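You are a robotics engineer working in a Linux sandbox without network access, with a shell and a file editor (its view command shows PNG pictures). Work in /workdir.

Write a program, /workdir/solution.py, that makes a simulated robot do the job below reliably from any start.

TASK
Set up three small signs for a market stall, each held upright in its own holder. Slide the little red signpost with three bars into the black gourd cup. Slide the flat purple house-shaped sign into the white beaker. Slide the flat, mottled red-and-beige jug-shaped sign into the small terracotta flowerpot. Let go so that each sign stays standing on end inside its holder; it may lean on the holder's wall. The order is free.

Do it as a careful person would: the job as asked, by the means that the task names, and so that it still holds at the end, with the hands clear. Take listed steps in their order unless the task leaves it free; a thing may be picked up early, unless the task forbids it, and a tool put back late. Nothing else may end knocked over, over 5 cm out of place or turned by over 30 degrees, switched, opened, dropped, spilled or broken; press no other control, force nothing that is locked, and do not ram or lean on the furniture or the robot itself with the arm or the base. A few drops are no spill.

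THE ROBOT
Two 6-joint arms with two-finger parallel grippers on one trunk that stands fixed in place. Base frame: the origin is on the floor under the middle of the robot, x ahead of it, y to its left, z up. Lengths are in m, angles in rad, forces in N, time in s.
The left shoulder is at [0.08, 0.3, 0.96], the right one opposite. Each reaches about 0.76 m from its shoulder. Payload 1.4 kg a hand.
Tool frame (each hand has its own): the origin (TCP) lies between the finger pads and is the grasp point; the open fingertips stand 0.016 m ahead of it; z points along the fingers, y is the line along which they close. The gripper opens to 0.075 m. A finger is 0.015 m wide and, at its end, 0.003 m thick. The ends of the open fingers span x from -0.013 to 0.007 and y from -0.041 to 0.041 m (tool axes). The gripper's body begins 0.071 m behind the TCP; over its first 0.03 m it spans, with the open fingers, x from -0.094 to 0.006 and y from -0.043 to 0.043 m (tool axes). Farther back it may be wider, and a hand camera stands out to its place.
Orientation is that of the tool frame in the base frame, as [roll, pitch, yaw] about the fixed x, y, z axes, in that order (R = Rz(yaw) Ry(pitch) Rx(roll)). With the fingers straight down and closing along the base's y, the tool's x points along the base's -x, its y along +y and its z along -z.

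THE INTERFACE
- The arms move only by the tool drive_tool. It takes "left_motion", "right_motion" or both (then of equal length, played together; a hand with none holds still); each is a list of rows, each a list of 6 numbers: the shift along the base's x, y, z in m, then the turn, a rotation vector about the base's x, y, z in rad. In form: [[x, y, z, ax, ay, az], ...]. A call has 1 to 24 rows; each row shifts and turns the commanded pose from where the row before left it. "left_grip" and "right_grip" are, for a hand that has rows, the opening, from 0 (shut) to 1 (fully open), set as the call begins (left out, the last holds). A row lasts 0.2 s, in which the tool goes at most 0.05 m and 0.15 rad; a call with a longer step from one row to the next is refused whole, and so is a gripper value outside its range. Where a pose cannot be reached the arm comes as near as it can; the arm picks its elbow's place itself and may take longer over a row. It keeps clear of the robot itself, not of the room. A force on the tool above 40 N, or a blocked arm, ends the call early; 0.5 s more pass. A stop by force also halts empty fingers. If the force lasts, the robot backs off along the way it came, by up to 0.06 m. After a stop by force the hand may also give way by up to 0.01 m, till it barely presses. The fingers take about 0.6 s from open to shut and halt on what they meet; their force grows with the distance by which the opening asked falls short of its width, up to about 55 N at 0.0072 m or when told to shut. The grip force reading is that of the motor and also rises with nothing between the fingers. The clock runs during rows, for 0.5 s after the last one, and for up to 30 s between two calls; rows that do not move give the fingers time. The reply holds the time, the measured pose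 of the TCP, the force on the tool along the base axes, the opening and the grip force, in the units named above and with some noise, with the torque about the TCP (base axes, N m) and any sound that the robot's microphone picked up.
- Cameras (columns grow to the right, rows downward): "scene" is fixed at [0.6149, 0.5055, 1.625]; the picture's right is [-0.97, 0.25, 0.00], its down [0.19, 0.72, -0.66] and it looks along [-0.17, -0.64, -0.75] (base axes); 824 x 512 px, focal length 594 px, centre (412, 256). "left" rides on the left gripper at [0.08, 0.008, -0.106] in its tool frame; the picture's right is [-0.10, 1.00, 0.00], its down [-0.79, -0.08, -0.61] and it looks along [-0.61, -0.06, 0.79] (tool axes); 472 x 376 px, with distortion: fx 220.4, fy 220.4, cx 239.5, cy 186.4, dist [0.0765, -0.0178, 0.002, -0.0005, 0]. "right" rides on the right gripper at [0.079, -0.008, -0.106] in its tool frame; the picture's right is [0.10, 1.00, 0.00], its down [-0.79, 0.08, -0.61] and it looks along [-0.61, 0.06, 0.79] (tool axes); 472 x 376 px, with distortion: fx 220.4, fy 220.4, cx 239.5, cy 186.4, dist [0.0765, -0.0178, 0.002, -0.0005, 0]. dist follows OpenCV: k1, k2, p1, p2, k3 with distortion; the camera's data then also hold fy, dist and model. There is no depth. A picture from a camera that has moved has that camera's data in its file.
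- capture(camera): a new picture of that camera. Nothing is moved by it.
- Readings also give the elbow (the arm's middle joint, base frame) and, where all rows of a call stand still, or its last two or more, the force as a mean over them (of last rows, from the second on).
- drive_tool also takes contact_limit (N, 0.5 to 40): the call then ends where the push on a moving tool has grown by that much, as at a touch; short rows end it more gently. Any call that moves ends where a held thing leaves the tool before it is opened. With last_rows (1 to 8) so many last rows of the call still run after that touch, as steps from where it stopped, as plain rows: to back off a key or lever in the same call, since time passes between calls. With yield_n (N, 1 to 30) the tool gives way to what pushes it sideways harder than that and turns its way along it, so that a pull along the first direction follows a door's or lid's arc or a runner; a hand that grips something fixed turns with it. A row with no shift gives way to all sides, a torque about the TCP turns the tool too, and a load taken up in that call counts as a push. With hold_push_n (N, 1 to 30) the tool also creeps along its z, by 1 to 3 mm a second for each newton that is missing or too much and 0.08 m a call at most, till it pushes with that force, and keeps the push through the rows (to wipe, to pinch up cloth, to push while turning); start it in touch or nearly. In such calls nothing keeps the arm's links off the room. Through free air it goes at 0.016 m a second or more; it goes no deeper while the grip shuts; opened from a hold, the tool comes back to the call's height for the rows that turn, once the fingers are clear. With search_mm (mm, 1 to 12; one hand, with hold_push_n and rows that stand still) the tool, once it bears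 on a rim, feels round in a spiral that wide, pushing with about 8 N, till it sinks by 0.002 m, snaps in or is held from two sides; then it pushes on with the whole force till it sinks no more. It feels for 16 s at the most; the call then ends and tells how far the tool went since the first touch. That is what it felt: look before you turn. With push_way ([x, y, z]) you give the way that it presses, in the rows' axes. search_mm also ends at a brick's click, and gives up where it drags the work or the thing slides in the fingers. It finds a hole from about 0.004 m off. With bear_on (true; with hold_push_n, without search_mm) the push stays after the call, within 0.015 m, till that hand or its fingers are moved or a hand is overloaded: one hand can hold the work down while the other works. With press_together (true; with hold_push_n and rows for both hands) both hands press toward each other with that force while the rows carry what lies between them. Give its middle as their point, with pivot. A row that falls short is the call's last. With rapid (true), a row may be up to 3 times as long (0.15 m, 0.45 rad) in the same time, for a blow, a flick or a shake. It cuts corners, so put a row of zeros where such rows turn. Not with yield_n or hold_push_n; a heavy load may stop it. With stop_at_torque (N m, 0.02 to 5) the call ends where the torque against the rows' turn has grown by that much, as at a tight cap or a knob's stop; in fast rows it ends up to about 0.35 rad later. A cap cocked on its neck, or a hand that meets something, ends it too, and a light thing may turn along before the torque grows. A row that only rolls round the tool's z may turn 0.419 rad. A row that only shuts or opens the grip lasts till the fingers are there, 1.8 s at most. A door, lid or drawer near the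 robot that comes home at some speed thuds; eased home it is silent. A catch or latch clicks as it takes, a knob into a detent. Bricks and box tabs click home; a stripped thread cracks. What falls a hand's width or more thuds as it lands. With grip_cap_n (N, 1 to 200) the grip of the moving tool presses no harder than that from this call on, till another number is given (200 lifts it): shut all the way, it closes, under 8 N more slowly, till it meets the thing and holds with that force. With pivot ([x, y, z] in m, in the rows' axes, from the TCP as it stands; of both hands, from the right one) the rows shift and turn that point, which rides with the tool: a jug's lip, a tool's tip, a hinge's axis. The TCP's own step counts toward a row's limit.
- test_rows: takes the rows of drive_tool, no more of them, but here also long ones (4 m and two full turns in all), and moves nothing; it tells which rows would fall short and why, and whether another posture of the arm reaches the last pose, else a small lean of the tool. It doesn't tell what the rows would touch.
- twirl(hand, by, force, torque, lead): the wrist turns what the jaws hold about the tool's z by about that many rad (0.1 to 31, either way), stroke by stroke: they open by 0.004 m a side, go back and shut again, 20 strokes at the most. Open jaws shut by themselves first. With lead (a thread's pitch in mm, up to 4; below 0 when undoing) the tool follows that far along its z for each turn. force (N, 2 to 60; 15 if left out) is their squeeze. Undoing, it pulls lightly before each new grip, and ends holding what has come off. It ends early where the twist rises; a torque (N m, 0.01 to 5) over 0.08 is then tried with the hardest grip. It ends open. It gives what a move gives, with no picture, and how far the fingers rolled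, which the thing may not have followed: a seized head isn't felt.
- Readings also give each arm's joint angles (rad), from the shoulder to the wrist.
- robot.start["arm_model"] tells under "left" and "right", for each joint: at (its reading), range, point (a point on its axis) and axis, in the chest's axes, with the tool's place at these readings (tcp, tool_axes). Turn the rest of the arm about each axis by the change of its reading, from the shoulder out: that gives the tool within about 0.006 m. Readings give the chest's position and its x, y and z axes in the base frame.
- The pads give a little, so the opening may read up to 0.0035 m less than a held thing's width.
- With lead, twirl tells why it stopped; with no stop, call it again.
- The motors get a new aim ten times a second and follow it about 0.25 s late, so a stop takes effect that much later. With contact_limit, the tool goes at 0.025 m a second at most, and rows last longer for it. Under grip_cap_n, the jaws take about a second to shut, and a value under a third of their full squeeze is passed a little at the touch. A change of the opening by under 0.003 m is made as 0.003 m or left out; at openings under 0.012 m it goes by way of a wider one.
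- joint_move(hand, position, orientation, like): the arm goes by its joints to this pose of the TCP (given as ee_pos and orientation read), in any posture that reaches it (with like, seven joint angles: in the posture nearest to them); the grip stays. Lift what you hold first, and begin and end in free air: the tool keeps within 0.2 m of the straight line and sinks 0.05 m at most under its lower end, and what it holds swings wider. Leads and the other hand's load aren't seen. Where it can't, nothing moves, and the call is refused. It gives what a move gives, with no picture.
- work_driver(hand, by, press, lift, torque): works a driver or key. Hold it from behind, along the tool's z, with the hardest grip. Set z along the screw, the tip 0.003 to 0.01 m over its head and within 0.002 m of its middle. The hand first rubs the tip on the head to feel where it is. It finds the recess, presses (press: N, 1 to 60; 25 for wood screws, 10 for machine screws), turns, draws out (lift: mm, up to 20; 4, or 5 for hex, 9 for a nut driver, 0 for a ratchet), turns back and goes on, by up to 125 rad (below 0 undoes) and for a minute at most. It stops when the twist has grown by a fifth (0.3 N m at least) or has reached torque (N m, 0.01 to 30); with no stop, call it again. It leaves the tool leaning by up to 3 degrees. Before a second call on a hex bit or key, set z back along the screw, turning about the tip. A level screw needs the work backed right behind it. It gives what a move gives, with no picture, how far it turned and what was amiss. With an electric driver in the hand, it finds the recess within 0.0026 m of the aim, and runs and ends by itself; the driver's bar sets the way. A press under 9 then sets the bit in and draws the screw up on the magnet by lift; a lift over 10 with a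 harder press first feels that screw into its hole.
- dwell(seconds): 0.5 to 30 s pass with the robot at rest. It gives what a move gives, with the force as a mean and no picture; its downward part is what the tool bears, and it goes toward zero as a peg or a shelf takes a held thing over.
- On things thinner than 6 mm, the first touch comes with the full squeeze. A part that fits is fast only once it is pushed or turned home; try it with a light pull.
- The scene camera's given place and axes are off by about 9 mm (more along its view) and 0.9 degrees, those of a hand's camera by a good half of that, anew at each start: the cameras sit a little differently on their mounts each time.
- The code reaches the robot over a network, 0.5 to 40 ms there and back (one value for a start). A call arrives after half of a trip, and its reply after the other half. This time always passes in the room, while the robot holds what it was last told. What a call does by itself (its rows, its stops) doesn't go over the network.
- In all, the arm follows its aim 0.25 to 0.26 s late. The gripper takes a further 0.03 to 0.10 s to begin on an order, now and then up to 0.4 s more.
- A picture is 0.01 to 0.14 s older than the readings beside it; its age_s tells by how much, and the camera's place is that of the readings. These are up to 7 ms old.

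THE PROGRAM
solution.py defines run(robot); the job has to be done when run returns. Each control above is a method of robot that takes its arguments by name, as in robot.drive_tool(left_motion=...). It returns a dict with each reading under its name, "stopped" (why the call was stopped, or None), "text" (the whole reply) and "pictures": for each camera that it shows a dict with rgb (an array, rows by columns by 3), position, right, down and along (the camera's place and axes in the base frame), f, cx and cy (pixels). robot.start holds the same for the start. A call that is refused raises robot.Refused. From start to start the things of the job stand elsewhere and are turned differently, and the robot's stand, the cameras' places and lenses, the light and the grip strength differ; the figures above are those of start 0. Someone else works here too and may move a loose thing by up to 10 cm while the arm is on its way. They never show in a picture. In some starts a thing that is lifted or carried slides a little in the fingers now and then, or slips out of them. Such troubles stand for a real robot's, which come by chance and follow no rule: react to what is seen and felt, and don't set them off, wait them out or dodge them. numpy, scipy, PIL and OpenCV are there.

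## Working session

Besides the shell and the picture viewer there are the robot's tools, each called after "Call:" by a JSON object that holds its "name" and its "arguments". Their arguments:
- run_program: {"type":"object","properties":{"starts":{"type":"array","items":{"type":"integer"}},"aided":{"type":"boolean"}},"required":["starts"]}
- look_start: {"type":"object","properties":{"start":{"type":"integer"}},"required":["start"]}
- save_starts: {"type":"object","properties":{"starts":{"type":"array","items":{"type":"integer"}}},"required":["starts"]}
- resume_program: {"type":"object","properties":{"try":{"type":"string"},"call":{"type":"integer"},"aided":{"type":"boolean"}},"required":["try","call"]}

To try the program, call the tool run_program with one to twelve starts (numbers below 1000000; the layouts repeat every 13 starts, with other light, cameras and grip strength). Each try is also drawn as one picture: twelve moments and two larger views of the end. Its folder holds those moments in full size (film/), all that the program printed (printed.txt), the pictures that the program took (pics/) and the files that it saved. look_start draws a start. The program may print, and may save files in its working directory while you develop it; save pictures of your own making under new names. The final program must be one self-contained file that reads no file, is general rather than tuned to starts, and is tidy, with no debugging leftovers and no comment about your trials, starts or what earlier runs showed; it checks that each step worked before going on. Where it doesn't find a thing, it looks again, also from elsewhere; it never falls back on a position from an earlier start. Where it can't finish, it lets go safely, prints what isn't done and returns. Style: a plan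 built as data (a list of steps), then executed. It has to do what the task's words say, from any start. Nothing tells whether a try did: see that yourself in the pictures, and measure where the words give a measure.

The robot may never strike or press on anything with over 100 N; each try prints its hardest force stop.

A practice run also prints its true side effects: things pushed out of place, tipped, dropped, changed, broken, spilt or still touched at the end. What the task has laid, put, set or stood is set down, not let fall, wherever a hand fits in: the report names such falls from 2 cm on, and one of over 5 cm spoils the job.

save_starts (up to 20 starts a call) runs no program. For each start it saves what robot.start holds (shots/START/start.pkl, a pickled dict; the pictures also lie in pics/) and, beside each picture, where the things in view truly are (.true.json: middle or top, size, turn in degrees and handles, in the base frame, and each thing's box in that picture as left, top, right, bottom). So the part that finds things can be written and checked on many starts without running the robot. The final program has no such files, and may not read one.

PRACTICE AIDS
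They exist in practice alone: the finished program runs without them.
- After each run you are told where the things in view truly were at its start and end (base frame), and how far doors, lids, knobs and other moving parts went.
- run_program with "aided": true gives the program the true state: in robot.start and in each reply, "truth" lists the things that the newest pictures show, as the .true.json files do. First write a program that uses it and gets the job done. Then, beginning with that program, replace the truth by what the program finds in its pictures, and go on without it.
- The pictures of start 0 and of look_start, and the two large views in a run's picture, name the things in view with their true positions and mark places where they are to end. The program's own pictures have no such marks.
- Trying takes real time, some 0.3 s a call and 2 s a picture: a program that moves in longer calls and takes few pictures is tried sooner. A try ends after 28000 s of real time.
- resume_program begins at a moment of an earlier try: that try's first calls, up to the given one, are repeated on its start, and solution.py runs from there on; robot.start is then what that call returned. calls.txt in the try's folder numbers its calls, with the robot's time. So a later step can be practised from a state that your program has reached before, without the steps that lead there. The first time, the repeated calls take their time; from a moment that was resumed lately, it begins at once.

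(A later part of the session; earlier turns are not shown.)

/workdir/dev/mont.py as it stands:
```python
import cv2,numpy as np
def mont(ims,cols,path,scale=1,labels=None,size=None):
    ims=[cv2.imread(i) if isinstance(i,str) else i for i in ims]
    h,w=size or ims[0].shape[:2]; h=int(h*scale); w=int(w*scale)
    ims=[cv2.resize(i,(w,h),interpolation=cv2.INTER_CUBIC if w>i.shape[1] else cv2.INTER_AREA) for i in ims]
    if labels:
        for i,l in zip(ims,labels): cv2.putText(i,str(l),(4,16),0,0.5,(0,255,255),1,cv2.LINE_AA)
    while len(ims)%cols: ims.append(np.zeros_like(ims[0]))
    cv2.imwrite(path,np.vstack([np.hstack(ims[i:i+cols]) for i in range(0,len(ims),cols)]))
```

Call:
{"name": "run_program", "arguments": {"starts": [0,1,3,4,8,9], "aided": true}}

```text
start 0: the program ran to its end; ended at 321 s after 205 calls; force stops 0; side effects: none; picture: runs/006_start0/film.png
truly, at the start (base frame, m): signpost magnet middle [0.54, -0.05, 0.863], turned 0.0 degrees; mate gourd top [0.635, -0.032, 0.864], turned 12.0 degrees; house magnet middle [0.54, -0.177, 0.863], turned 0.0 degrees; jug magnet middle [0.54, 0.082, 0.863], turned 0.0 degrees; small pot top [0.643, 0.146, 0.865], turned -99.0 degrees; wine-stained beaker middle [0.592, -0.29, 0.9], turned -12.0 degrees; seedling pot middle [0.643, 0.146, 0.9], turned -99.0 degrees; walnut middle [0.753, -0.29, 0.879], turned 174.0 degrees; mate gourd middle [0.635, -0.032, 0.904], turned 12.0 degrees; walnut middle [0.751, -0.24, 0.879], turned -65.0 degrees; walnut middle [0.752, -0.19, 0.879], turned 122.0 degrees; wine cork middle [0.754, 0.189, 0.885], turned 68.0 degrees; walnut dish middle [0.778, -0.24, 0.869], turned -90.0 degrees; wine cork middle [0.754, 0.14, 0.885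], turned -10.0 degrees; cork tray middle [0.778, 0.19, 0.87], turned -90.0 degrees; walnut middle [0.803, -0.291, 0.879], turned -47.0 degrees
truly, at the end (base frame, m): signpost magnet middle [0.633, -0.033, 0.909], turned 31.0 degrees; mate gourd top [0.635, -0.032, 0.864], turned 13.0 degrees; house magnet middle [0.599, -0.163, 0.863], turned 2.0 degrees; stained cup top [0.592, -0.29, 0.864], turned -12.0 degrees; jug magnet middle [0.643, 0.145, 0.92], turned 171.0 degrees; small pot top [0.643, 0.146, 0.865], turned -99.0 degrees; wine-stained beaker middle [0.592, -0.29, 0.9], turned -12.0 degrees; seedling pot middle [0.643, 0.146, 0.9], turned -99.0 degrees
Planning again: the purple house sign moved.
Not done: the purple house sign does not stand in the white beaker.

start 1: the program ran to its end; ended at 377 s after 255 calls; force stops 0; side effects: none; picture: runs/006_start1/film.png
truly, at the start (base frame, m): signpost magnet middle [0.44, -0.05, 0.863], turned 0.0 degrees; mate gourd top [0.533, -0.087, 0.864], turned -173.0 degrees; house magnet middle [0.44, -0.177, 0.863], turned 0.0 degrees; jug magnet middle [0.44, 0.082, 0.863], turned 0.0 degrees; small pot top [0.532, 0.247, 0.865], turned -136.0 degrees; wine-stained beaker middle [0.466, -0.29, 0.9], turned -81.0 degrees; seedling pot middle [0.532, 0.247, 0.9], turned -136.0 degrees; mate gourd middle [0.533, -0.087, 0.904], turned -173.0 degrees; walnut middle [0.653, -0.29, 0.879], turned 174.0 degrees; crown cap middle [0.653, 0.341, 0.867], turned 113.0 degrees; walnut middle [0.651, -0.24, 0.879], turned -65.0 degrees; wine cork middle [0.653, 0.241, 0.885], turned 79.0 degrees; walnut middle [0.652, -0.19, 0.879], turned 122.0 degrees; wine cork middle [0.654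, 0.189, 0.885], turned 68.0 degrees; walnut dish middle [0.678, -0.24, 0.869], turned -90.0 degrees; cap tin middle [0.678, 0.39, 0.868], turned -90.0 degrees
truly, at the end (base frame, m): signpost magnet middle [0.535, -0.091, 0.909], turned 21.0 degrees; mate gourd top [0.533, -0.087, 0.864], turned -172.0 degrees; house magnet middle [0.466, -0.289, 0.906], turned -28.0 degrees; stained cup top [0.465, -0.29, 0.864], turned -81.0 degrees; jug magnet middle [0.532, 0.247, 0.92], turned -1.0 degrees; small pot top [0.532, 0.247, 0.865], turned -136.0 degrees; wine-stained beaker middle [0.465, -0.29, 0.9], turned -81.0 degrees; seedling pot middle [0.532, 0.247, 0.9], turned -136.0 degrees; mate gourd middle [0.533, -0.087, 0.904], turned -172.0 degrees; walnut middle [0.653, -0.29, 0.879], turned 174.0 degrees; walnut middle [0.651, -0.24, 0.879], turned -65.0 degrees; crown cap middle [0.653, 0.341, 0.867], turned 113.0 degrees; wine cork middle [0.653, 0.241, 0.885], turned 79.0 degrees; walnut middle [0.652, -0.19, 0.879], turned 122.0 degrees; wine cork middle [0.654, 0.189, 0.885], turned 68.0 degrees; walnut dish middle [0.678, -0.24, 0.869], turned -90.0 degrees

start 3: the program ran to its end; ended at 355 s after 223 calls; force stops 0; side effects: none; picture: runs/006_start3/film.png
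truly, at the start (base frame, m): signpost magnet middle [0.49, 0.0, 0.863], turned 0.0 degrees; house magnet middle [0.49, -0.127, 0.863], turned 0.0 degrees; stained cup top [0.59, -0.105, 0.864], turned -22.0 degrees; jug magnet middle [0.49, 0.132, 0.863], turned 0.0 degrees; small pot top [0.516, 0.255, 0.865], turned 162.0 degrees; seedling pot middle [0.516, 0.255, 0.9], turned 162.0 degrees; wine-stained beaker middle [0.59, -0.105, 0.9], turned -22.0 degrees; walnut middle [0.703, -0.24, 0.879], turned 174.0 degrees; walnut middle [0.701, -0.19, 0.879], turned -65.0 degrees; walnut middle [0.702, -0.14, 0.879], turned 122.0 degrees; mate gourd middle [0.615, 0.135, 0.904], turned 83.0 degrees; walnut dish middle [0.728, -0.19, 0.869], turned -90.0 degrees; hard rusk middle [0.701, -0.48, 0.876], turned -90.0 degrees; walnut middle [0.753, -0.241, 0.879], turned -47.0 degrees; walnut middle [0.754, -0.189, 0.879], turned 25.0 degrees; hard rusk middle [0.701, -0.541, 0.876], turned -90.0 degrees
truly, at the end (base frame, m): signpost magnet middle [0.561, 0.029, 0.863], turned -3.0 degrees; mate gourd top [0.615, 0.135, 0.864], turned 83.0 degrees; house magnet middle [0.59, -0.103, 0.907], turned 0.0 degrees; stained cup top [0.59, -0.105, 0.864], turned -22.0 degrees; jug magnet middle [0.516, 0.255, 0.926], turned -1.0 degrees; small pot top [0.516, 0.255, 0.865], turned 162.0 degrees; seedling pot middle [0.516, 0.255, 0.9], turned 162.0 degrees; mate gourd middle [0.615, 0.135, 0.904], turned 83.0 degrees; wine-stained beaker middle [0.59, -0.105, 0.9], turned -22.0 degrees; wine cork middle [0.703, 0.291, 0.885], turned 79.0 degrees; wine cork middle [0.704, 0.239, 0.885], turned 68.0 degrees; crown cap middle [0.703, 0.391, 0.867], turned 113.0 degrees
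Planning again: the red signpost moved.
Planning again: the right hand missed the jug sign.
Not done: the red signpost does not stand in the black gourd cup.

start 4: the program ran to its end; ended at 411 s after 286 calls; force stops 0; side effects: none; picture: runs/006_start4/film.png
truly, at the start (base frame, m): signpost magnet middle [0.44, 0.05, 0.863], turned 0.0 degrees; mate gourd top [0.546, 0.022, 0.864], turned -91.0 degrees; house magnet middle [0.44, -0.077, 0.863], turned 0.0 degrees; stained cup top [0.498, -0.208, 0.864], turned 46.0 degrees; jug magnet middle [0.44, 0.182, 0.863], turned 0.0 degrees; small pot top [0.547, 0.294, 0.865], turned 70.0 degrees; seedling pot middle [0.547, 0.294, 0.9], turned 70.0 degrees; wine-stained beaker middle [0.498, -0.208, 0.9], turned 46.0 degrees; wine cork middle [0.654, 0.289, 0.885], turned 68.0 degrees; wine cork middle [0.653, 0.341, 0.885], turned 79.0 degrees; wine cork middle [0.654, 0.24, 0.885], turned -10.0 degrees; cork tray middle [0.678, 0.29, 0.87], turned -90.0 degrees; crown cap middle [0.653, 0.441, 0.867], turned 113.0 degrees; wine cork middle [0.702, 0.291, 0.885], turned -177.0 degrees; wine cork middle [0.702, 0.339, 0.885], turned -55.0 degrees; wine cork middle [0.703, 0.24, 0.885], turned 47.0 degrees
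truly, at the end (base frame, m): signpost magnet middle [0.545, 0.023, 0.909], turned -31.0 degrees; mate gourd top [0.546, 0.022, 0.864], turned -91.0 degrees; house magnet middle [0.498, -0.207, 0.906], turned -135.0 degrees; stained cup top [0.498, -0.208, 0.864], turned 46.0 degrees; jug magnet middle [0.525, 0.282, 0.919], turned -149.0 degrees; small pot top [0.523, 0.28, 0.865], turned 76.0 degrees; seedling pot middle [0.523, 0.28, 0.9], turned 76.0 degrees; wine-stained beaker middle [0.498, -0.208, 0.9], turned 46.0 degrees; wine cork middle [0.653, 0.341, 0.885], turned 79.0 degrees; wine cork middle [0.654, 0.289, 0.885], turned 68.0 degrees; wine cork middle [0.654, 0.24, 0.885], turned -10.0 degrees; hard rusk middle [0.651, -0.43, 0.876], turned -90.0 degrees; crown cap middle [0.653, 0.441, 0.867], turned 113.0 degrees; mate gourd middle [0.546, 0.022, 0.904], turned -91.0 degrees; cork tray middle [0.678, 0.29, 0.87], turned -90.0 degrees; walnut middle [0.653, -0.19, 0.879], turned 174.0 degrees
Planning again: the right hand missed the jug sign.
Planning again: the terracotta flowerpot moved.

start 8: the program ran to its end; ended at 444 s after 296 calls; force stops 0; side effects: none; picture: runs/006_start8/film.png
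truly, at the start (base frame, m): signpost magnet middle [0.54, 0.0, 0.863], turned 0.0 degrees; mate gourd top [0.646, 0.022, 0.864], turned 13.0 degrees; house magnet middle [0.54, -0.127, 0.863], turned 0.0 degrees; jug magnet middle [0.54, 0.132, 0.863], turned 0.0 degrees; small pot top [0.63, 0.271, 0.865], turned -20.0 degrees; seedling pot middle [0.63, 0.271, 0.9], turned -20.0 degrees; wine-stained beaker middle [0.639, -0.138, 0.9], turned -106.0 degrees; walnut middle [0.753, -0.24, 0.879], turned 174.0 degrees; wine cork middle [0.753, 0.291, 0.885], turned 79.0 degrees; wine cork middle [0.754, 0.239, 0.885], turned 68.0 degrees; walnut middle [0.751, -0.19, 0.879], turned -65.0 degrees; mate gourd middle [0.646, 0.022, 0.904], turned 13.0 degrees; wine cork middle [0.754, 0.19, 0.885], turned -10.0 degrees; walnut middle [0.752, -0.14, 0.879], turned 122.0 degrees; cork tray middle [0.778, 0.24, 0.87], turned -90.0 degrees; walnut dish middle [0.778, -0.19, 0.869], turned -90.0 degrees
truly, at the end (base frame, m): signpost magnet middle [0.644, 0.019, 0.909], turned -30.0 degrees; mate gourd top [0.646, 0.022, 0.864], turned 13.0 degrees; house magnet middle [0.638, -0.139, 0.907], turned 2.0 degrees; stained cup top [0.639, -0.138, 0.864], turned -106.0 degrees; jug magnet middle [0.63, 0.27, 0.926], turned 0.0 degrees; small pot top [0.63, 0.271, 0.865], turned -20.0 degrees; seedling pot middle [0.63, 0.271, 0.9], turned -20.0 degrees; wine-stained beaker middle [0.639, -0.138, 0.9], turned -106.0 degrees
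Planning again: no free path for the right arm.
Planning again: the right arm was stopped: stopped in row 5 (right hand): the held thing left the tool; the commanded pose is now the measured one.

start 9: the program ran to its end; ended at 484 s after 304 calls; force stops 0; side effects: none; picture: runs/006_start9/film.png
truly, at the start (base frame, m): signpost magnet middle [0.39, 0.0, 0.863], turned 0.0 degrees; mate gourd top [0.492, -0.011, 0.864], turned 33.0 degrees; house magnet middle [0.39, -0.127, 0.863], turned 0.0 degrees; stained cup top [0.455, -0.264, 0.864], turned 143.0 degrees; jug magnet middle [0.39, 0.132, 0.863], turned 0.0 degrees; small pot top [0.5, 0.121, 0.865], turned 152.0 degrees; wine-stained beaker middle [0.455, -0.264, 0.9], turned 143.0 degrees; wine cork middle [0.603, 0.291, 0.885], turned 79.0 degrees; seedling pot middle [0.5, 0.121, 0.9], turned 152.0 degrees; wine cork middle [0.604, 0.239, 0.885], turned 68.0 degrees; wine cork middle [0.604, 0.19, 0.885], turned -10.0 degrees; cork tray middle [0.628, 0.24, 0.87], turned -90.0 degrees; wine cork middle [0.652, 0.289, 0.885], turned -55.0 degrees; wine cork middle [0.652, 0.241, 0.885], turned -177.0 degrees; cap tin middle [0.628, 0.44, 0.868], turned -90.0 degrees; wine cork middle [0.653, 0.19, 0.885], turned 47.0 degrees
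truly, at the end (base frame, m): signpost magnet middle [0.333, 0.01, 0.886], turned -178.0 degrees; mate gourd top [0.492, -0.011, 0.864], turned 33.0 degrees; house magnet middle [0.455, -0.263, 0.907], turned -148.0 degrees; jug magnet middle [0.5, 0.122, 0.926], turned 31.0 degrees; small pot top [0.5, 0.121, 0.865], turned 152.0 degrees; wine-stained beaker middle [0.455, -0.264, 0.9], turned 143.0 degrees; seedling pot middle [0.5, 0.121, 0.9], turned 152.0 degrees; wine cork middle [0.603, 0.291, 0.885], turned 79.0 degrees; walnut middle [0.603, -0.24, 0.879], turned 174.0 degrees; wine cork middle [0.604, 0.239, 0.885], turned 68.0 degrees; crown cap middle [0.603, 0.391, 0.867], turned 113.0 degrees; walnut middle [0.601, -0.19, 0.879], turned -65.0 degrees; wine cork middle [0.604, 0.19, 0.885], turned -10.0 degrees; crown cap middle [0.605, 0.44, 0.867], turned 162.0 degrees; hard rusk middle [0.601, -0.48, 0.876], turned -90.0 degrees; cork tray middle [0.628, 0.24, 0.87], turned -90.0 degrees
Planning again: the black gourd cup moved.
Planning again: the right hand missed the jug sign.
Not done: the red signpost does not stand in the black gourd cup.
```

```bash
cd /workdir; for s in 3 4 9; do echo "--- $s"; grep -n -B12 -A1 "missed the jug" runs/006_start$s/log.txt | grep -v "path" | cut -c1-210; done; grep -h END runs/006*/log.txt
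```

```text
--- 3
28-[ 20  50.7] PLAN pick jug right [ 0.   5.8 13.5] tilt40 cam-1 ; pass jug left [-7.6 69.8  0. ] a-32 at[ 48.   -6.4 100.6] ; insert jug left yaw330 ; pick house right [ 0.  40.3 14.6] tilt24 cam-1 ; pass hous
29-[ 20  50.7] ===== pick jug right [ 0.   5.8 13.5] tilt40 cam-1
31-[ 24  63.0] look s:gourd 3.2/1.7 e0.96 p0.84 | s:beaker 18.0/0.6 e1.00 p0.78 | s:pot 0.1/1.7 e0.94 p0.93 | s:post 7.1/1.0 e0.97 p0.94 v0 | s:post@ 31.9/180.0 e0.82 p0.94 v-6 | s:house 7.9/0.8 e0.99 p0.93 | s
32-[ 28  68.7] slide right calls 4 left [0.5 0.9 0.3] [ 0.1 -0.2 -0.2] F [1.2, 0.9, -1.8]
33-[ 29  68.7] search right gourd False False
34-[ 29  68.7] look r:post 1.6/1.0 e0.82 p0.74 v0 | r:post~ 2.5/0.6 e0.88 p0.72 v0 | r:post@ 33.2/178.9 e0.64 p0.72 v-10 | r:jug 1.0/0.6 e0.92 p0.82 | r:gourd 2.9/0.4 e0.46 p0.68! | r:pot 7.6/3.7 e0.84 p0.91
35-[ 30  72.6] slide right calls 1 left [ 0.5  0.5 -0.9] [-0.1 -0.2 -0. ] F [11.8, 7.8, 1.5]
36-[ 31  72.6] search right pot False False
37-[ 31  72.6] look r:post 1.8/0.3 e0.63 p0.80 v0 | r:post~ 3.7/0.6 e0.70 p0.80 v0 | r:post@ 32.9/178.8 e0.55 p0.79 v-10! | r:jug 2.8/1.3 e0.95 p0.76 | r:pot 2.3/0.9 e0.50 p0.95!
38-[ 32  75.8] slide right calls 1 left [ 0.4  0.5 -0.5] [-0.2  0.   0.1] F [-6.8, -4.6, 0.5]
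39-[ 33  80.1] pinch right 0.0 0.0 F [2.6, 1.8, 1.5]
40:[ 33  80.1] TROUBLE the right hand missed the jug sign
41-[ 35  82.5] slide right calls 1 left [-7.2 -0.6  0.1] [0.4 1.8 0.6] F [-11.9, -8.1, -1.1]
--- 4
75-[ 76 122.9] slide left calls 1 left [-0.3 -0.5  0.2] [-0.2 -0.3  0.1] F [1.3, -0.9, 1.5]
76-[ 78 125.3] slide left calls 1 left [-1.8  1.1 -0.8] [ 0.2  0.3 -0.1] F [3.9, -3.6, 1.3]
77-[ 81 125.3] look r:gourd 1.0/0.7 e0.91 p0.86 | r:jug 0.6/0.6 e0.90 p0.88 | r:pot 5.1/2.2 e0.92 p0.93 | l:gourd 2.8/0.6 e0.86 p0.89 | l:house 0.8/0.8 e1.00 p0.95 | l:beaker 8.9/0.6 e0.79 p0.81 | s:beaker 10.7
78-[ 81 125.3] ===== pick jug right [ 0.   5.8 13.5] tilt40 cam-1
81-[ 86 134.0] look s:beaker 10.5/0.4 e1.00 p0.73 | s:house 0.5/1.1 e0.99 p0.92 | s:gourd 4.3/0.9 e0.95 p0.88 | s:jug 4.8/0.6 e0.95 p0.71 | s:pot 1.1/1.7 e0.95 p0.95 | r:jug 1.5/0.4 e0.81 p0.80 | r:jug~ 1.4/0.5
82-[ 87 137.4] slide right calls 1 left [-0.9  1.3 -0.1] [ 0.  -0.  -0.2] F [-8.8, -10.6, -2.4]
83-[ 88 137.4] look r:jug 1.6/1.0 e0.83 p0.77 | r:jug~ 1.7/1.1 e0.83 p0.77
84-[ 89 140.1] slide right calls 1 left [ 0.   0.8 -0.2] [-0.  -0.2 -0. ] F [-9.1, -8.9, -0.2]
85-[ 90 140.1] look r:jug 1.0/0.4 e0.75 p0.76 | r:jug~ 1.1/0.4 e0.75 p0.76
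86-[ 91 145.9] pinch right 0.0 7.3 F [-0.1, -0.8, 1.2]
87:[ 91 145.9] TROUBLE the right hand missed the jug sign
88-[ 94 148.6] slide right calls 1 left [0.3 1.3 6.7] [ 0.9 -0.2  0.1] F [6.2, 6.7, -1.2]
--- 9
88-[ 67 132.8] search right post False False
90-[ 68 137.3] PLAN pick jug right [ 0.   7.  14.2] tilt32 cam-1 ; pass jug left [-7.6 69.8  0. ] a-32 at[ 37.8  -7.1 103.5] ; insert jug left yaw0 ; pick house left [ 0.  47.7 14.6] tilt-24 cam+1 ; pass house 
91-[ 68 137.3] ===== pick jug right [ 0.   7.  14.2] tilt32 cam-1
93-[ 73 148.4] look r:fin 0.0/0.3 e0.71 p1.00 | s:beaker 8.8/0.3 e0.87 p0.60 | s:gourd 6.3/0.5 e0.95 p0.91 | s:house 10.4/0.8 e1.00 p0.93 | s:pot 7.0/0.7 e0.94 p0.90 | s:jug 9.6/0.6 e0.99 p0.90 | r:jug 2.0/0.8 
94-[ 77 153.3] slide right calls 4 left [0.2 0.5 1.5] [ 0.2 -0.1  0.1] F [4.1, 4.0, 0.0]
95-[ 78 153.3] look r:jug 0.9/0.8 e0.93 p0.80 | r:pot 4.3/0.6 e1.00 p0.93
96-[ 79 154.7] slide right calls 1 left [ 0.1 -0.3 -0.8] [0.1 0.3 0. ] F [1.3, 2.2, 2.1]
97-[ 80 154.7] look r:jug 2.1/0.3 e0.88 p0.72 | r:pot 3.3/0.7 e0.70 p0.93
98-[ 83 157.9] slide right calls 3 left [ 0.4 -0.6 -0.2] [-0.  -0.  -0.2] F [-0.7, 0.1, 0.6]
99-[ 84 162.4] pinch right 0.0 3.9 F [-0.7, -0.4, 1.1]
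100:[ 84 162.4] TROUBLE the right hand missed the jug sign
101-[ 86 164.3] slide right calls 1 left [0.7 1.5 2.9] [ 0.4 -0.6 -0.1] F [0.0, -1.3, -2.6]
[205 321.1] END 752 s real
[255 376.9] END 843 s real
[223 355.4] END 813 s real
[286 411.2] END 919 s real
[296 443.5] END 995 s real
[304 483.8] END 909 s real
```

```bash
cd /workdir; for s in 0 3 4 8 9; do echo "--- $s"; grep -E "TROUBLE|=====|STOP|search" runs/006_start$s/log.txt | tail -n +7 | cut -c1-110; done
```

```text
--- 0
[ 13  31.1] ===== pick house right [ 0.  43.  14.3] tilt8 cam-1
[ 17  42.0] search scene house True [ 592.7 -165.3]
[ 17  42.0] TROUBLE the purple house sign moved
[ 20  51.4] ===== pick jug left [ 0.  27.  14.2] tilt-32 cam+1
[ 34  71.5] ===== pass jug right [0. 3. 0.] a90 at[54.2  3.6 99.8]
[ 52  97.3] ===== pass jug left [ 7.6 69.8  0. ] a-148 at[ 53.    5.9 101.1]
[ 72 133.4] ===== insert jug left yaw165
[108 175.9] ===== pick post right [ 0.  74.8 13.5] tilt40 cam-1
[122 196.8] ===== pass post left [-16.5  33.2   0. ] a60 at[53.1  6.3 95.9]
[143 230.5] ===== pass post right [ 2.9 85.9  0. ] a-26 at[52.2 -6.1 98.6]
[155 254.8] search right pot False False
[162 264.0] ===== insert post right yaw30
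--- 3
[ 13  29.4] ===== pick post right [ 0.  36.  14.2] tilt32 cam-1
[ 17  41.4] search scene post True [551.8  23.4]
[ 17  41.4] TROUBLE the red signpost moved
[ 20  50.7] ===== pick jug right [ 0.   5.8 13.5] tilt40 cam-1
[ 29  68.7] search right gourd False False
[ 31  72.6] search right pot False False
[ 33  80.1] TROUBLE the right hand missed the jug sign
[ 38  89.0] ===== pick house right [ 0.  40.3 14.6] tilt24 cam-1
[ 55 112.9] ===== pass house left [-4.5  5.2  0. ] a60 at[47.2 12.  96.2]
[ 74 144.8] ===== pass house right [-6.9 75.8  0. ] a-40 at[48.  -6.1 98.6]
[ 96 182.8] ===== insert house right yaw0
[130 220.5] ===== pick jug left [ 0.  23.  14.3] tilt-8 cam+1
[146 242.3] ===== pass jug right [-4.5  4.2 -0. ] a60 at[ 47.6  -7.3 100.4]
[163 267.6] ===== pass jug left [-5.8 71.9  0. ] a-50 at[50.2 -9.1 95.2]
[181 300.5] ===== insert jug left yaw0
--- 4
[ 13  29.8] ===== pick post right [ 0.  37.3 14.6] tilt24 cam-1
[ 30  58.1] ===== pass post left [ 4.1 87.8  0. ] a-40 at[43.4  9.6 95.5]
[ 48  86.0] ===== insert post left yaw330
[ 81 125.3] ===== pick jug right [ 0.   5.8 13.5] tilt40 cam-1
[ 91 145.9] TROUBLE the right hand missed the jug sign
[ 98 156.3] ===== pick house left [ 0.  47.7 14.6] tilt-24 cam+1
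[112 177.4] ===== pass house right [ 5.8 76.9  0. ] a-130 at[39.8  7.1 98.1]
[130 205.9] ===== insert house right yaw225
[159 239.6] ===== pick jug left [ 0.  21.  14.3] tilt8 cam-1
[176 261.1] ===== pass jug right [0. 3. 0.] a90 at[43.6 13.  95.5]
[193 284.8] ===== pass jug left [ 8.1 68.9  0. ] a-154 at[ 46.4  10.3 103.4]
[212 318.8] ===== insert jug left yaw210
[244 359.4] search right pot True [509.1 290.8]
[244 359.4] TROUBLE the terracotta flowerpot moved
[248 370.6] ===== insert jug left yaw210
--- 8
[ 13  30.7] ===== pick jug left [ 0.  28.2 13.5] tilt-40 cam+1
[ 32  58.7] ===== pass jug right [0. 3. 0.] a90 at[54.   9.3 97.9]
[ 34  63.0] TROUBLE no free path for the right arm
[ 37  66.9] ===== pass jug right [-4.5  4.2 -0. ] a60 at[ 52.7   9.8 104.3]
[ 55  98.0] ===== pass jug left [-6.9 70.8  0. ] a-40 at[49.3 -8.6 95.2]
[ 73 133.1] ===== insert jug left yaw0
[114 181.3] ===== pick post right [ 0.  41.7 12.8] tilt32 cam+1
[133 212.1] STOP clock: 212.1
[133 212.1] TROUBLE the right arm was stopped: stopped in row 5 (right hand): the held thing left the tool; th
[138 220.9] search scene post True [521.5 -21.1]
[138 220.9] ===== pick post right [ 0.  34.8 13.5] tilt40 cam-1
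[144 232.7] search right gourd False False
[153 244.5] ===== pass post left [ 2.9 85.9  0. ] a-26 at[ 52.5  -6.4 100.6]
[168 272.3] ===== insert post left yaw330
[210 318.0] ===== pick house right [ 0.  37.8 13.5] tilt40 cam-1
[218 330.5] search right beaker False False
[224 337.1] ===== pass house left [-4.5  5.2  0. ] a60 at[51.7 12.  96.2]
[241 361.8] ===== pass house right [-7.6 74.8  0. ] a-32 at[52.5 -6.1 98.6]
[262 396.0] ===== insert house right yaw0
--- 9
[  7  16.7] search left post True [392.3  -3.5]
[ 13  36.6] ===== pick post right [ 0.  38.7 14.6] tilt16 cam-1
[ 23  57.3] search right post False False
[ 23  57.3] search right gourd True [475.6  59.2]
[ 23  57.3] TROUBLE the black gourd cup moved
[ 28  68.2] search scene gourd True [493.5 -12.5]
[ 28  68.2] search scene post False False
[ 28  68.2] TROUBLE the black gourd cup moved
[ 28  68.2] search scene post False False
[ 31  73.8] search left post False False
[ 35  82.1] search right post False False
[ 39  88.9] search left post False False
[ 43  94.7] search right post False False
[ 47 101.3] search left post False False
[ 51 108.7] search right post False False
[ 55 114.7] search left post False False
[ 59 119.6] search right post False False
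[ 63 125.2] search left post False False
[ 67 132.8] search right post False False
[ 68 137.3] ===== pick jug right [ 0.   7.  14.2] tilt32 cam-1
[ 84 162.4] TROUBLE the right hand missed the jug sign
[ 89 171.0] search scene jug True [397.3 175.9]
[ 89 171.0] TROUBLE the jug sign moved
[ 89 171.0] search scene post False False
[ 92 176.2] search left post False False
[ 97 185.3] search right post False False
[101 192.1] search left post False False
[105 198.0] search right post False False
[109 204.9] search left post False False
[113 212.1] search right post False False
[117 218.2] search left post False False
[121 223.2] search right post False False
[125 228.8] search left post False False
[129 236.6] search right post False False
[130 240.9] ===== pick jug left [ 0.  25.7 14.6] tilt-24 cam+1
[145 260.4] ===== pass jug right [-8.1 68.9  0. ] a-26 at[39.6  5.1 96.7]
[163 292.8] ===== insert jug right yaw30
[197 331.4] ===== pick house left [ 0.  47.7 14.6] tilt-24 cam+1
[212 353.1] ===== pass house right [ 5.8 76.9  0. ] a-130 at[35.6  7.1 98.1]
[233 384.9] ===== insert house right yaw210
[271 433.6] search scene post False False
[274 437.8] search left post False False
[279 446.7] search right post False False
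[283 453.1] search left post False False
[287 458.4] search right post False False
[291 464.8] search left post False False
[295 471.6] search right post False False
[299 477.2] search left post True [785.6 528.5]
```

```bash
cd /workdir; sed -n '/===== pick post right/,/TROUBLE/p' runs/006_start9/log.txt | cut -c1-260; ls runs/006_start9/o0[12]*; cd dev; python3 -c "
from mont import mont
import glob
R='../runs/006_start9/'
mont(sorted(glob.glob(R+'o0[12]*'))[1:4]+[R+'o074_right.jpg' if 0 else sorted(glob.glob(R+'o07*'))[0],R+'o078_right.jpg',R+'o080_right.jpg'],3,'../v/m.png',0.62)"
```

```text
[ 13  36.6] ===== pick post right [ 0.  38.7 14.6] tilt16 cam-1
[ 14  46.2] path right 1 to [37.5 -2.4 92.3]
[ 17  50.3] look s:gourd 6.0/0.7 e0.95 p0.91 | s:beaker 10.0/0.3 e0.91 p0.60 | s:pot 7.9/0.8 e0.92 p0.90 | s:post 0.9/0.6 e0.79 p0.84 v7 | s:post~ 3.0/1.0 e0.77 p0.85 v5 | s:post@ 32.0/179.3 e0.91 p0.86 v-1 | s:house 9.0/0.8 e1.00 p0.94 | s:jug 8.6/0.6 e1.00 p
[ 18  53.4] slide right calls 1 left [-1.5 -0.8 -0.1] [ 0.1 -0.2 -0. ] F [-3.2, -4.0, -0.3]
[ 19  53.4] look r:post 6.0/3.5 e0.87 p0.87 v11 | r:post@ 34.4/175.5 e0.74 p0.88 v-7 | r:gourd 1.3/0.5 e0.77 p0.86 | r:jug 1.8/0.9 e0.94 p0.83
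[ 22  57.3] slide right calls 3 left [-0.1 -0.6 -0.5] [-0.4  0.   0.5] F [-0.3, 1.2, 5.6]
[ 23  57.3] search right post False False
[ 23  57.3] search right gourd True [475.6  59.2]
[ 23  57.3] TROUBLE the black gourd cup moved
runs/006_start9/o011_right.jpg
runs/006_start9/o017_right.jpg
runs/006_start9/o019_right.jpg
runs/006_start9/o023_right.jpg
```

View /workdir/v/m.png

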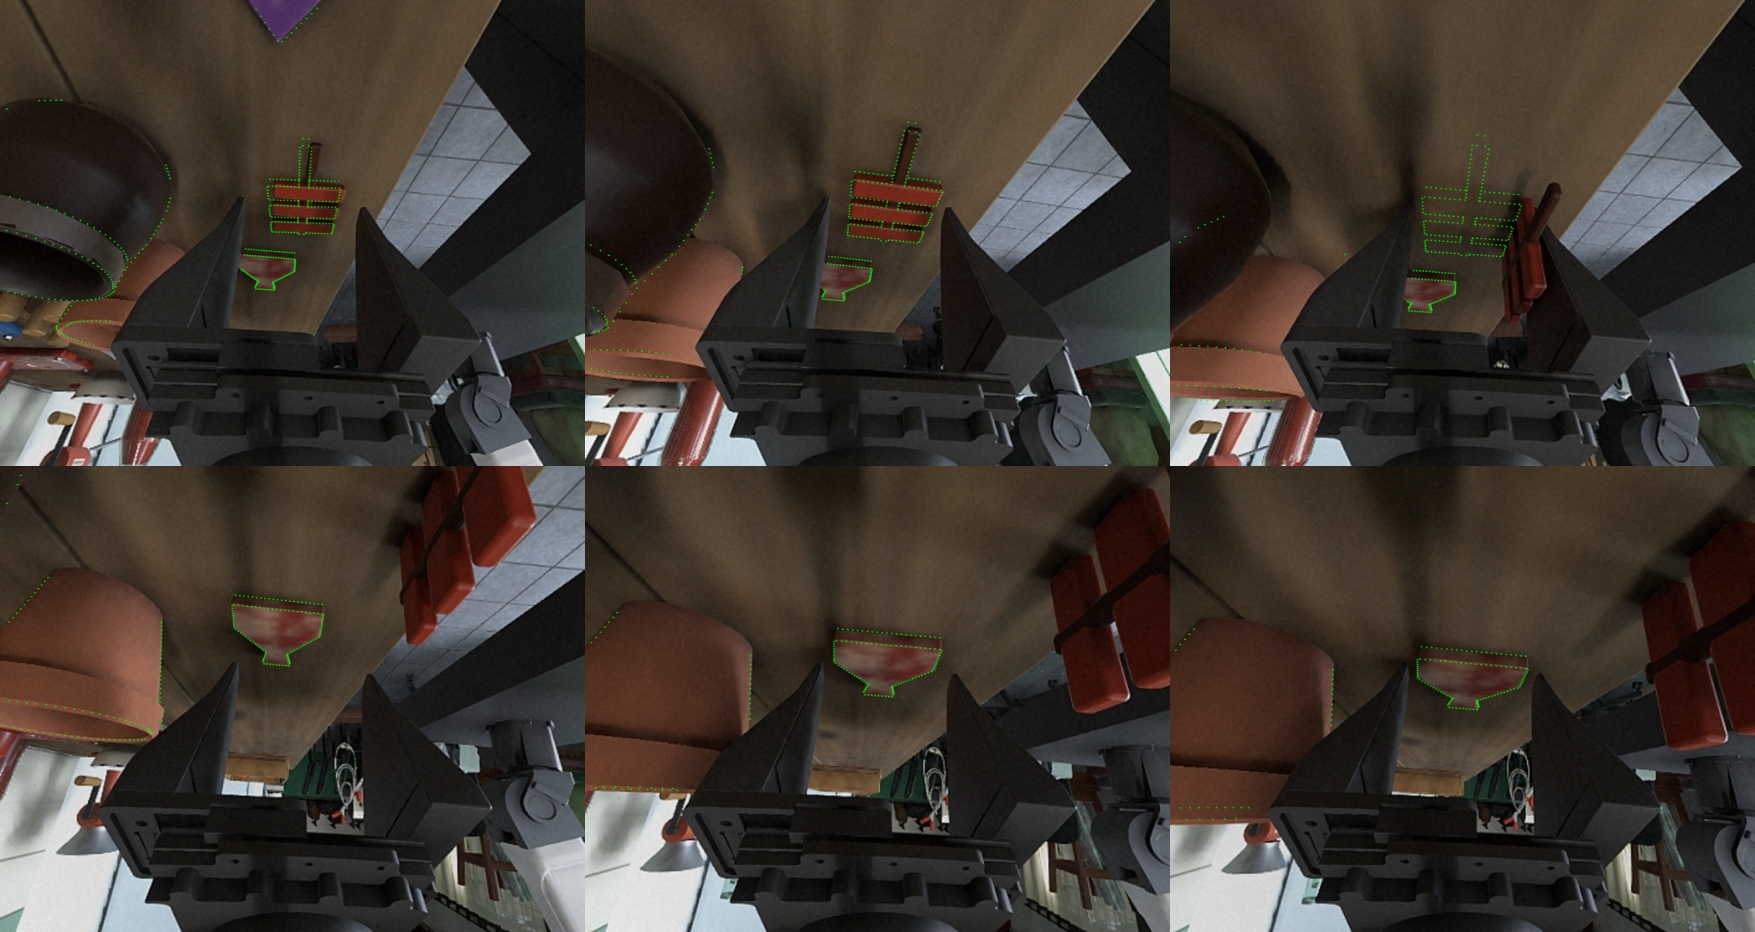

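View /workdir/runs/006_start9/film.png

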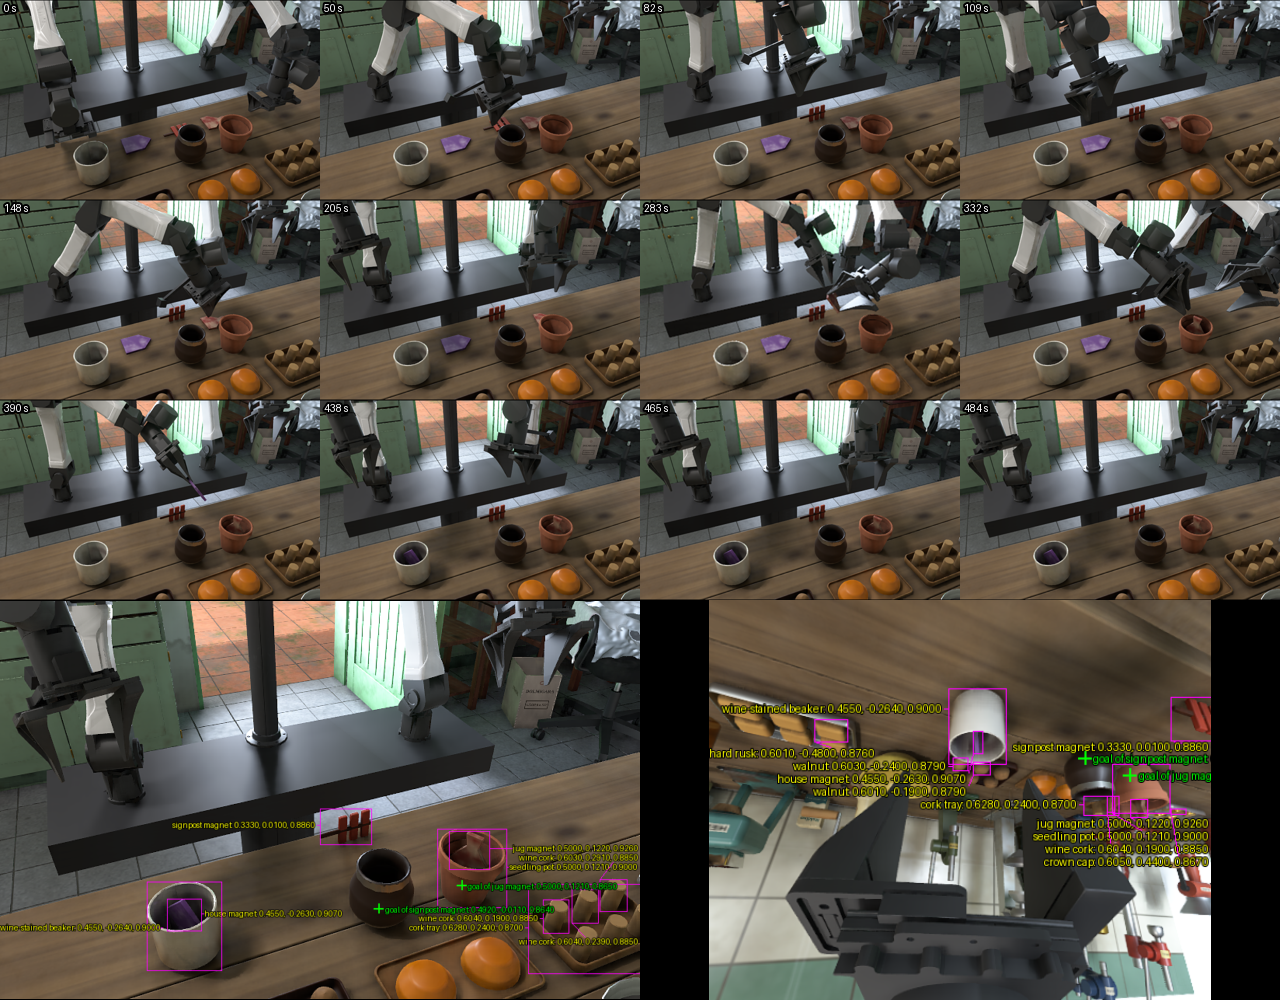

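```bash
cd /workdir; grep -E "^\[ +(7|11|17) " runs/006_start9/log.txt | grep look | sed 's/.*look//' | tr '|' '\n' | grep -E "^ [lr]:" | paste - - - - ; echo; grep -A14 "===== pick jug" runs/006_start1/log.txt | grep -v path | cut -c1-150; grep -h -A3 "missed the jug" runs/006_start[34]/log.txt | cut -c1-100; grep -h "search scene jug" runs/006_start[34]/log.txt; grep -h -E "grasp (jug|post|house) .* 1[0-9]\.[0-9]\]" runs/006*/log.txt | cut -c1-80 | paste - -; grep -B7 STOP runs/006_start8/log.txt | cut -c1-200
```

```text
 l:jug 5.8/1.3 e0.84 p0.83 	 l:jug~ 5.8/1.3 e0.84 p0.83 	 l:house 10.8/1.2 e0.96 p0.95 	 l:pot 7.6/0.6 e0.95 p0.90 
 l:gourd 1.5/1.2 e0.85 p0.80 	 l:beaker 8.5/4.3 e0.20 p0.94!	 r:house 7.2/1.7 e0.99 p0.93 	 r:post 3.7/0.3 e0.94 p0.96 v10 
 r:post@ 32.4/179.0 e0.83 p0.95 v-7 	 r:gourd 3.3/0.4 e0.96 p0.84 	 r:jug 1.9/0.7 e0.93 p0.90 	 r:pot 7.7/1.3 e0.97 p0.89
 r:post 15.3/0.3 e0.37 p0.59 v-10! 	 r:post~ 30.2/5.4 e0.69 p0.85 v-1 	 r:post@ 40.4/179.8 e0.41 p0.59 v-7! 	 r:gourd 10.2/0.9 e0.85 p0.84 
 r:jug 3.0/1.4 e0.98 p0.80			

[ 13  33.0] ===== pick jug right [ 0.  17.  14.2] tilt32 cam-1
[ 17  47.7] look s:gourd 12.2/1.8 e0.97 p0.84 | s:beaker 8.6/0.6 e0.97 p0.79 | s:pot 5.1/1.1 e0.90 p0.93 | s:post 20.0/0.9 e0.95 p0.96 v12 | s:post@ 3
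[ 20  52.0] slide right calls 3 left [-0.6 -0.4  0.1] [-0.  -0.   0.2] F [3.7, 3.4, 1.3]
[ 21  52.0] look r:jug 2.9/0.6 e0.92 p0.85
[ 24  55.3] slide right calls 3 left [1.1 0.3 1.3] [ 0.1 -0.2 -0.1] F [-5.4, -4.6, 0.5]
[ 25  55.3] look r:post 4.0/0.9 e0.85 p0.89 v0 | r:post~ 3.6/0.8 e0.81 p0.89 v0 | r:post@ 33.4/179.0 e0.60 p0.86 v-7 | r:jug 1.0/0.3 e0.88 p0.76
[ 26  58.1] slide right calls 1 left [ 0.2  0.5 -0.4] [ 0.1 -0.3  0.4] F [-0.8, -0.5, 2.8]
[ 27  60.5] pinch right 58.9 27.7 F [-3.4, -2.8, 1.4]
[ 27  60.5] grasp jug right tcp in sign [ 1.3 16.9 14.6]
[ 28  61.4] slide right calls 1 left [1.1 1.7 3. ] [ 0.3 -0.3  0. ] F [-2.7, -3.2, -1.8]
[ 29  62.7] slide right calls 1 left [ 1.9 -1.7  5.4] [ 0.9 -0.7  0.1] F [5.8, 6.5, 0.1]
[ 30  62.7] look r:jug 0.9/1.1 e0.86 p0.74
[ 30  62.7]    rel est [-115.6 -175.9   42.1] true [-108. -181.   41.] tilt 2 foot [0.896, 0.906]
[ 30  62.7] ===== pass jug left [-6.9 70.8  0. ] a-40 at[44.4  8.9 96.5]
[ 33  80.1] TROUBLE the right hand missed the jug sign
[ 35  82.5] slide right calls 1 left [-7.2 -0.6  0.1] [0.4 1.8 0.6] F [-11.9, -8.1, -1.1]
[ 36  83.8] slide right calls 1 left [-1.8 -0.4  1. ] [0.4 0.3 0.5] F [5.8, 5.4, 1.7]
[ 36  83.8] path right 1 to [ 31. -33. 108.]
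--
[ 91 145.9] TROUBLE the right hand missed the jug sign
[ 94 148.6] slide right calls 1 left [0.3 1.3 6.7] [ 0.9 -0.2  0.1] F [6.2, 6.7, -1.2]
[ 95 149.9] slide right calls 1 left [-3.6 -1.2 -5. ] [-0.1  0.4  0.5] F [5.4, 5.4, 1.1]
[ 95 149.9] path right 1 to [ 31. -33. 108.]
[  0   0.0] search scene jug True [480.3 127.1]
[  0   0.0] search scene jug True [434.1 181.3]
[ 31  69.2] grasp jug left tcp in sign [ 1.  27.4 14.8]	[ 27  60.5] grasp jug right tcp in sign [ 1.3 16.9 14.6]
[ 99 158.1] grasp post left tcp in sign [-2.  45.9 14.1]	[170 256.1] grasp house right tcp in sign [ 1.1 45.3 14.8]
[ 52 110.7] grasp house right tcp in sign [-1.5 40.3 14.8]	[143 240.0] grasp jug left tcp in sign [-0.7 23.3 14.1]
[ 27  55.9] grasp post right tcp in sign [-0.  37.3 16.6]	[109 174.9] grasp house left tcp in sign [-0.3 46.9 15.4]
[173 258.9] grasp jug left tcp in sign [-0.3 21.8 14.3]	[ 29  56.4] grasp jug left tcp in sign [-0.9 27.9 15.6]
[131 208.9] grasp post right tcp in sign [ 1.3 42.1 15.4]	[150 242.3] grasp post right tcp in sign [ 0.2 36.1 14.3]
[221 334.8] grasp house right tcp in sign [ 0.4 37.6 12.9]	[142 258.1] grasp jug left tcp in sign [ 0.7 25.8 15.5]
[209 350.8] grasp house left tcp in sign [-0.7 47.1 14.6]	
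[123 199.8] look r:post 3.6/0.4 e0.88 p0.91 v5 | r:post@ 33.7/179.9 e0.76 p0.90 v-10 | r:gourd 0.8/0.1 e0.76 p0.76
[126 203.2] slide right calls 3 left [-0.6  0.5 -2.2] [-0.3 -0.  -0. ] F [0.5, -1.8, 4.4]
[127 203.2] look r:post 1.7/0.5 e0.82 p0.82 v1 | r:post~ 1.7/0.5 e0.81 p0.82 v1 | r:post@ 32.5/179.8 e0.75 p0.76 v-10
[130 206.6] slide right calls 3 left [-0.6  0.4 -2.6] [ 0.3  0.2 -0.1] F [-7.3, -5.7, 4.2]
[131 208.9] pinch right 51.2 26.9 F [-6.5, -5.1, 3.3]
[131 208.9] grasp post right tcp in sign [ 1.3 42.1 15.4]
[132 209.8] slide right calls 1 left [-0.1 -0.5  9.7] [0.3 0.  0.1] F [0.2, -0.2, -1.7]
[133 212.1] STOP clock: 212.1
```

```bash
cd /workdir; sed -n '/^\[212/,/^\[26[0-9]/p' runs/006_start4/log.txt | grep -v path | sed -E 's/\| .:(gourd|beaker|house)[^|]*//g' | cut -c1-190 | head -48
```

```text
[212 318.8] look l:jug 1.1/0.4 e1.00 p0.79 
[212 318.8]    rel est [ -63.  -204.4  170.7] true [ -69. -203.  170.] tilt 142 foot [0.998, 1.061]
[212 318.8] ===== insert jug left yaw210
[214 323.7] look s:beaker 7.9/0.3 e1.00 p0.73 | s:jug 10.2/0.9 e0.95 p0.91 | s:pot 12.8/1.1 e0.97 p0.94
[214 323.7]    rel est [ -64.4 -205.7  170.2] true [ -69. -203.  170.] tilt 142 foot [0.998, 1.061]
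[221 339.5] look r:jug 2.9/3.5 e0.78 p0.72 | r:jug~ 2.8/4.1 e0.77 p0.72 | r:pot 4.9/0.7 e0.86 p0.93 | l:jug 2.1/0.5 e0.73 p0.81 | l:jug~ 3.7/4.5 e0.63 p0.81 | l:pot 2.4/0.5 e0.93 p0.97
[221 339.5]    rel est [  0.9   0.5 133.2] true [  2.   1. 133.] tilt 90 foot [0.954, 1.033]
[224 343.8] slide left calls 3 left [-0.   0.1  0.2] [-0.1  0.1 -0.3] F [-2.6, 1.6, -2.3]
[226 345.7] slide left calls 2 left [-0.4  0.3  1.1] [-0.2 -0.1  0.1] F [-0.1, 0.8, 1.7]
[228 345.7] look r:jug 2.9/1.0 e0.83 p0.66 | r:jug~ 2.8/1.1 e0.82 p0.66 | r:pot 3.1/0.9 e0.87 p0.93 | l:jug 0.6/0.5 e0.75 p0.81 | l:jug~ 0.6/0.9 e0.75 p0.81 | l:pot 2.9/0.2 e0.89 p0.96
[228 345.7]    rel est [  0.7   0.9 120. ] true [  1.   0. 120.] tilt 90 foot [0.942, 1.019]
[230 349.0] slide left calls 2 left [-0.2 -0.5  1.1] [-0.  0.  0.] F [4.0, -0.1, 0.0]
[232 349.0] look r:jug 5.6/1.4 e0.80 p0.45 | r:jug~ 5.8/1.4 e0.78 p0.43 | r:pot 1.8/1.0 e0.89 p0.93 | l:jug 2.2/0.6 e0.69 p0.80 | l:jug~ 22.1/10.5 e0.62 p0.74 | l:pot 2.3/0.5 e0.79 p0.96
[232 349.0]    rel est [  1.2   1.5 103.1] true [  1.   0. 105.] tilt 90 foot [0.927, 1.004]
[233 351.0] slide left calls 1 left [-0.8 -0.8  0.6] [-0.1 -0.  -0.2] F [3.7, -0.8, -0.4]
[234 351.9] slide left calls 1 left [-0.7  0.6  0.3] [ 0.2 -0.1 -0.2] F [2.5, -0.4, 2.3]
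[236 351.9] look r:jug 1.9/2.1 e0.79 p0.44 | r:jug~ 2.5/2.5 e0.82 p0.43 | r:pot 1.2/1.0 e0.92 p0.93 | l:jug 1.2/1.1 e0.73 p0.78 | l:jug~ 24.1/21.6 e0.89 p0.71 | l:pot 3.2/0.6 e0.84 p0.94
[236 351.9]    rel est [  2.9   2.1 117.5] true [ 0.  0. 95.] tilt 90 foot [0.917, 0.993]
[238 355.7] slide left calls 2 left [-0.4  1.3  0.3] [-0.1  0.2  0.1] F [-4.0, 0.8, -0.9]
[242 359.4] slide left calls 4 left [-1.  -0.6 -5.8] [-0.1  0.8 -0. ] F [-4.7, 1.2, 9.7]
[244 359.4] search right pot True [509.1 290.8]
[244 359.4] TROUBLE the terracotta flowerpot moved
[244 359.4] look r:jug 2.3/2.3 e0.61 p0.48 | r:jug~ 2.0/3.0 e0.67 p0.47 | r:pot 4.1/1.1 e0.24 p0.71! | l:jug 0.8/0.1 e0.71 p0.67 | l:jug~ 3.8/2.5 e0.55 p0.67! | l:pot 1.3/0.6 e0.30 p0.92!
[244 359.4]    rel est [18.6 11.2 84.2] true [ 7.  2. 69.] tilt 90 foot [0.884, 0.975]
[245 362.4] pinch left 6.3 34.9 F [-5.3, 0.2, 9.7]
[246 365.1] slide left calls 1 left [10.1  2.9 32.3] [ 0.6 -5.   0.2] F [3.1, 0.0, 0.4]
[248 370.6] look s:beaker 7.7/0.3 e1.00 p0.72 | s:jug 13.6/1.0 e0.28 p0.50! | s:jug~ 19.8/23.5 e0.78 p0.68 | s:pot 10.8/2.3 e0.94 p0.95
[248 370.6]    rel est [  4.2   8.  106.8] true [  6.   8. 103.] tilt 88 foot [0.923, 1.004]
[248 370.6] PLAN insert jug left yaw210
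[248 370.6] ===== insert jug left yaw210
[249 370.6] look s:gourd 0.0/0.8 e0.97 p0.87 | s:pot 11.1/2.1 e0.94 p0.95 | s:jug 8.5/0.8 e0.82 p0.68 | s:jug~ 10.0/1.3 e0.83 p0.67 | s:pot 10.6/2.0 e0.94 p0.95
[249 370.6]    rel est [  4.5   7.2 106.9] true [  6.   8. 103.] tilt 88 foot [0.923, 1.004]
[254 378.8] look r:jug 1.9/0.4 e0.82 p0.70 | r:jug~ 2.1/0.9 e0.76 p0.70 | r:pot 3.8/1.9 e0.88 p0.92 | l:jug 4.7/1.3 e0.75 p0.79 | l:jug~ 4.0/10.9 e0.76 p0.80 | l:pot 3.5/0.2 e0.88 p0.97
[254 378.8]    rel est [ -0.6   0.6 128.7] true [  0.   1. 128.] tilt 89 foot [0.95, 1.026]
[256 381.9] slide left calls 2 left [ 1.1 -0.4 -0.3] [-0.1  0.1  0. ] F [1.1, 1.1, -2.3]
[258 383.7] slide left calls 2 left [-0.4  0.5 -0. ] [ 0.   0.1 -0.1] F [-0.7, -0.3, 1.2]
[260 383.7] look r:jug 1.1/0.4 e0.86 p0.71 | r:pot 0.5/1.9 e0.86 p0.93 | l:jug 0.6/0.5 e0.73 p0.76 | l:jug~ 5.4/6.0 e0.68 p0.80 | l:pot 3.0/0.3 e0.88 p0.96
```

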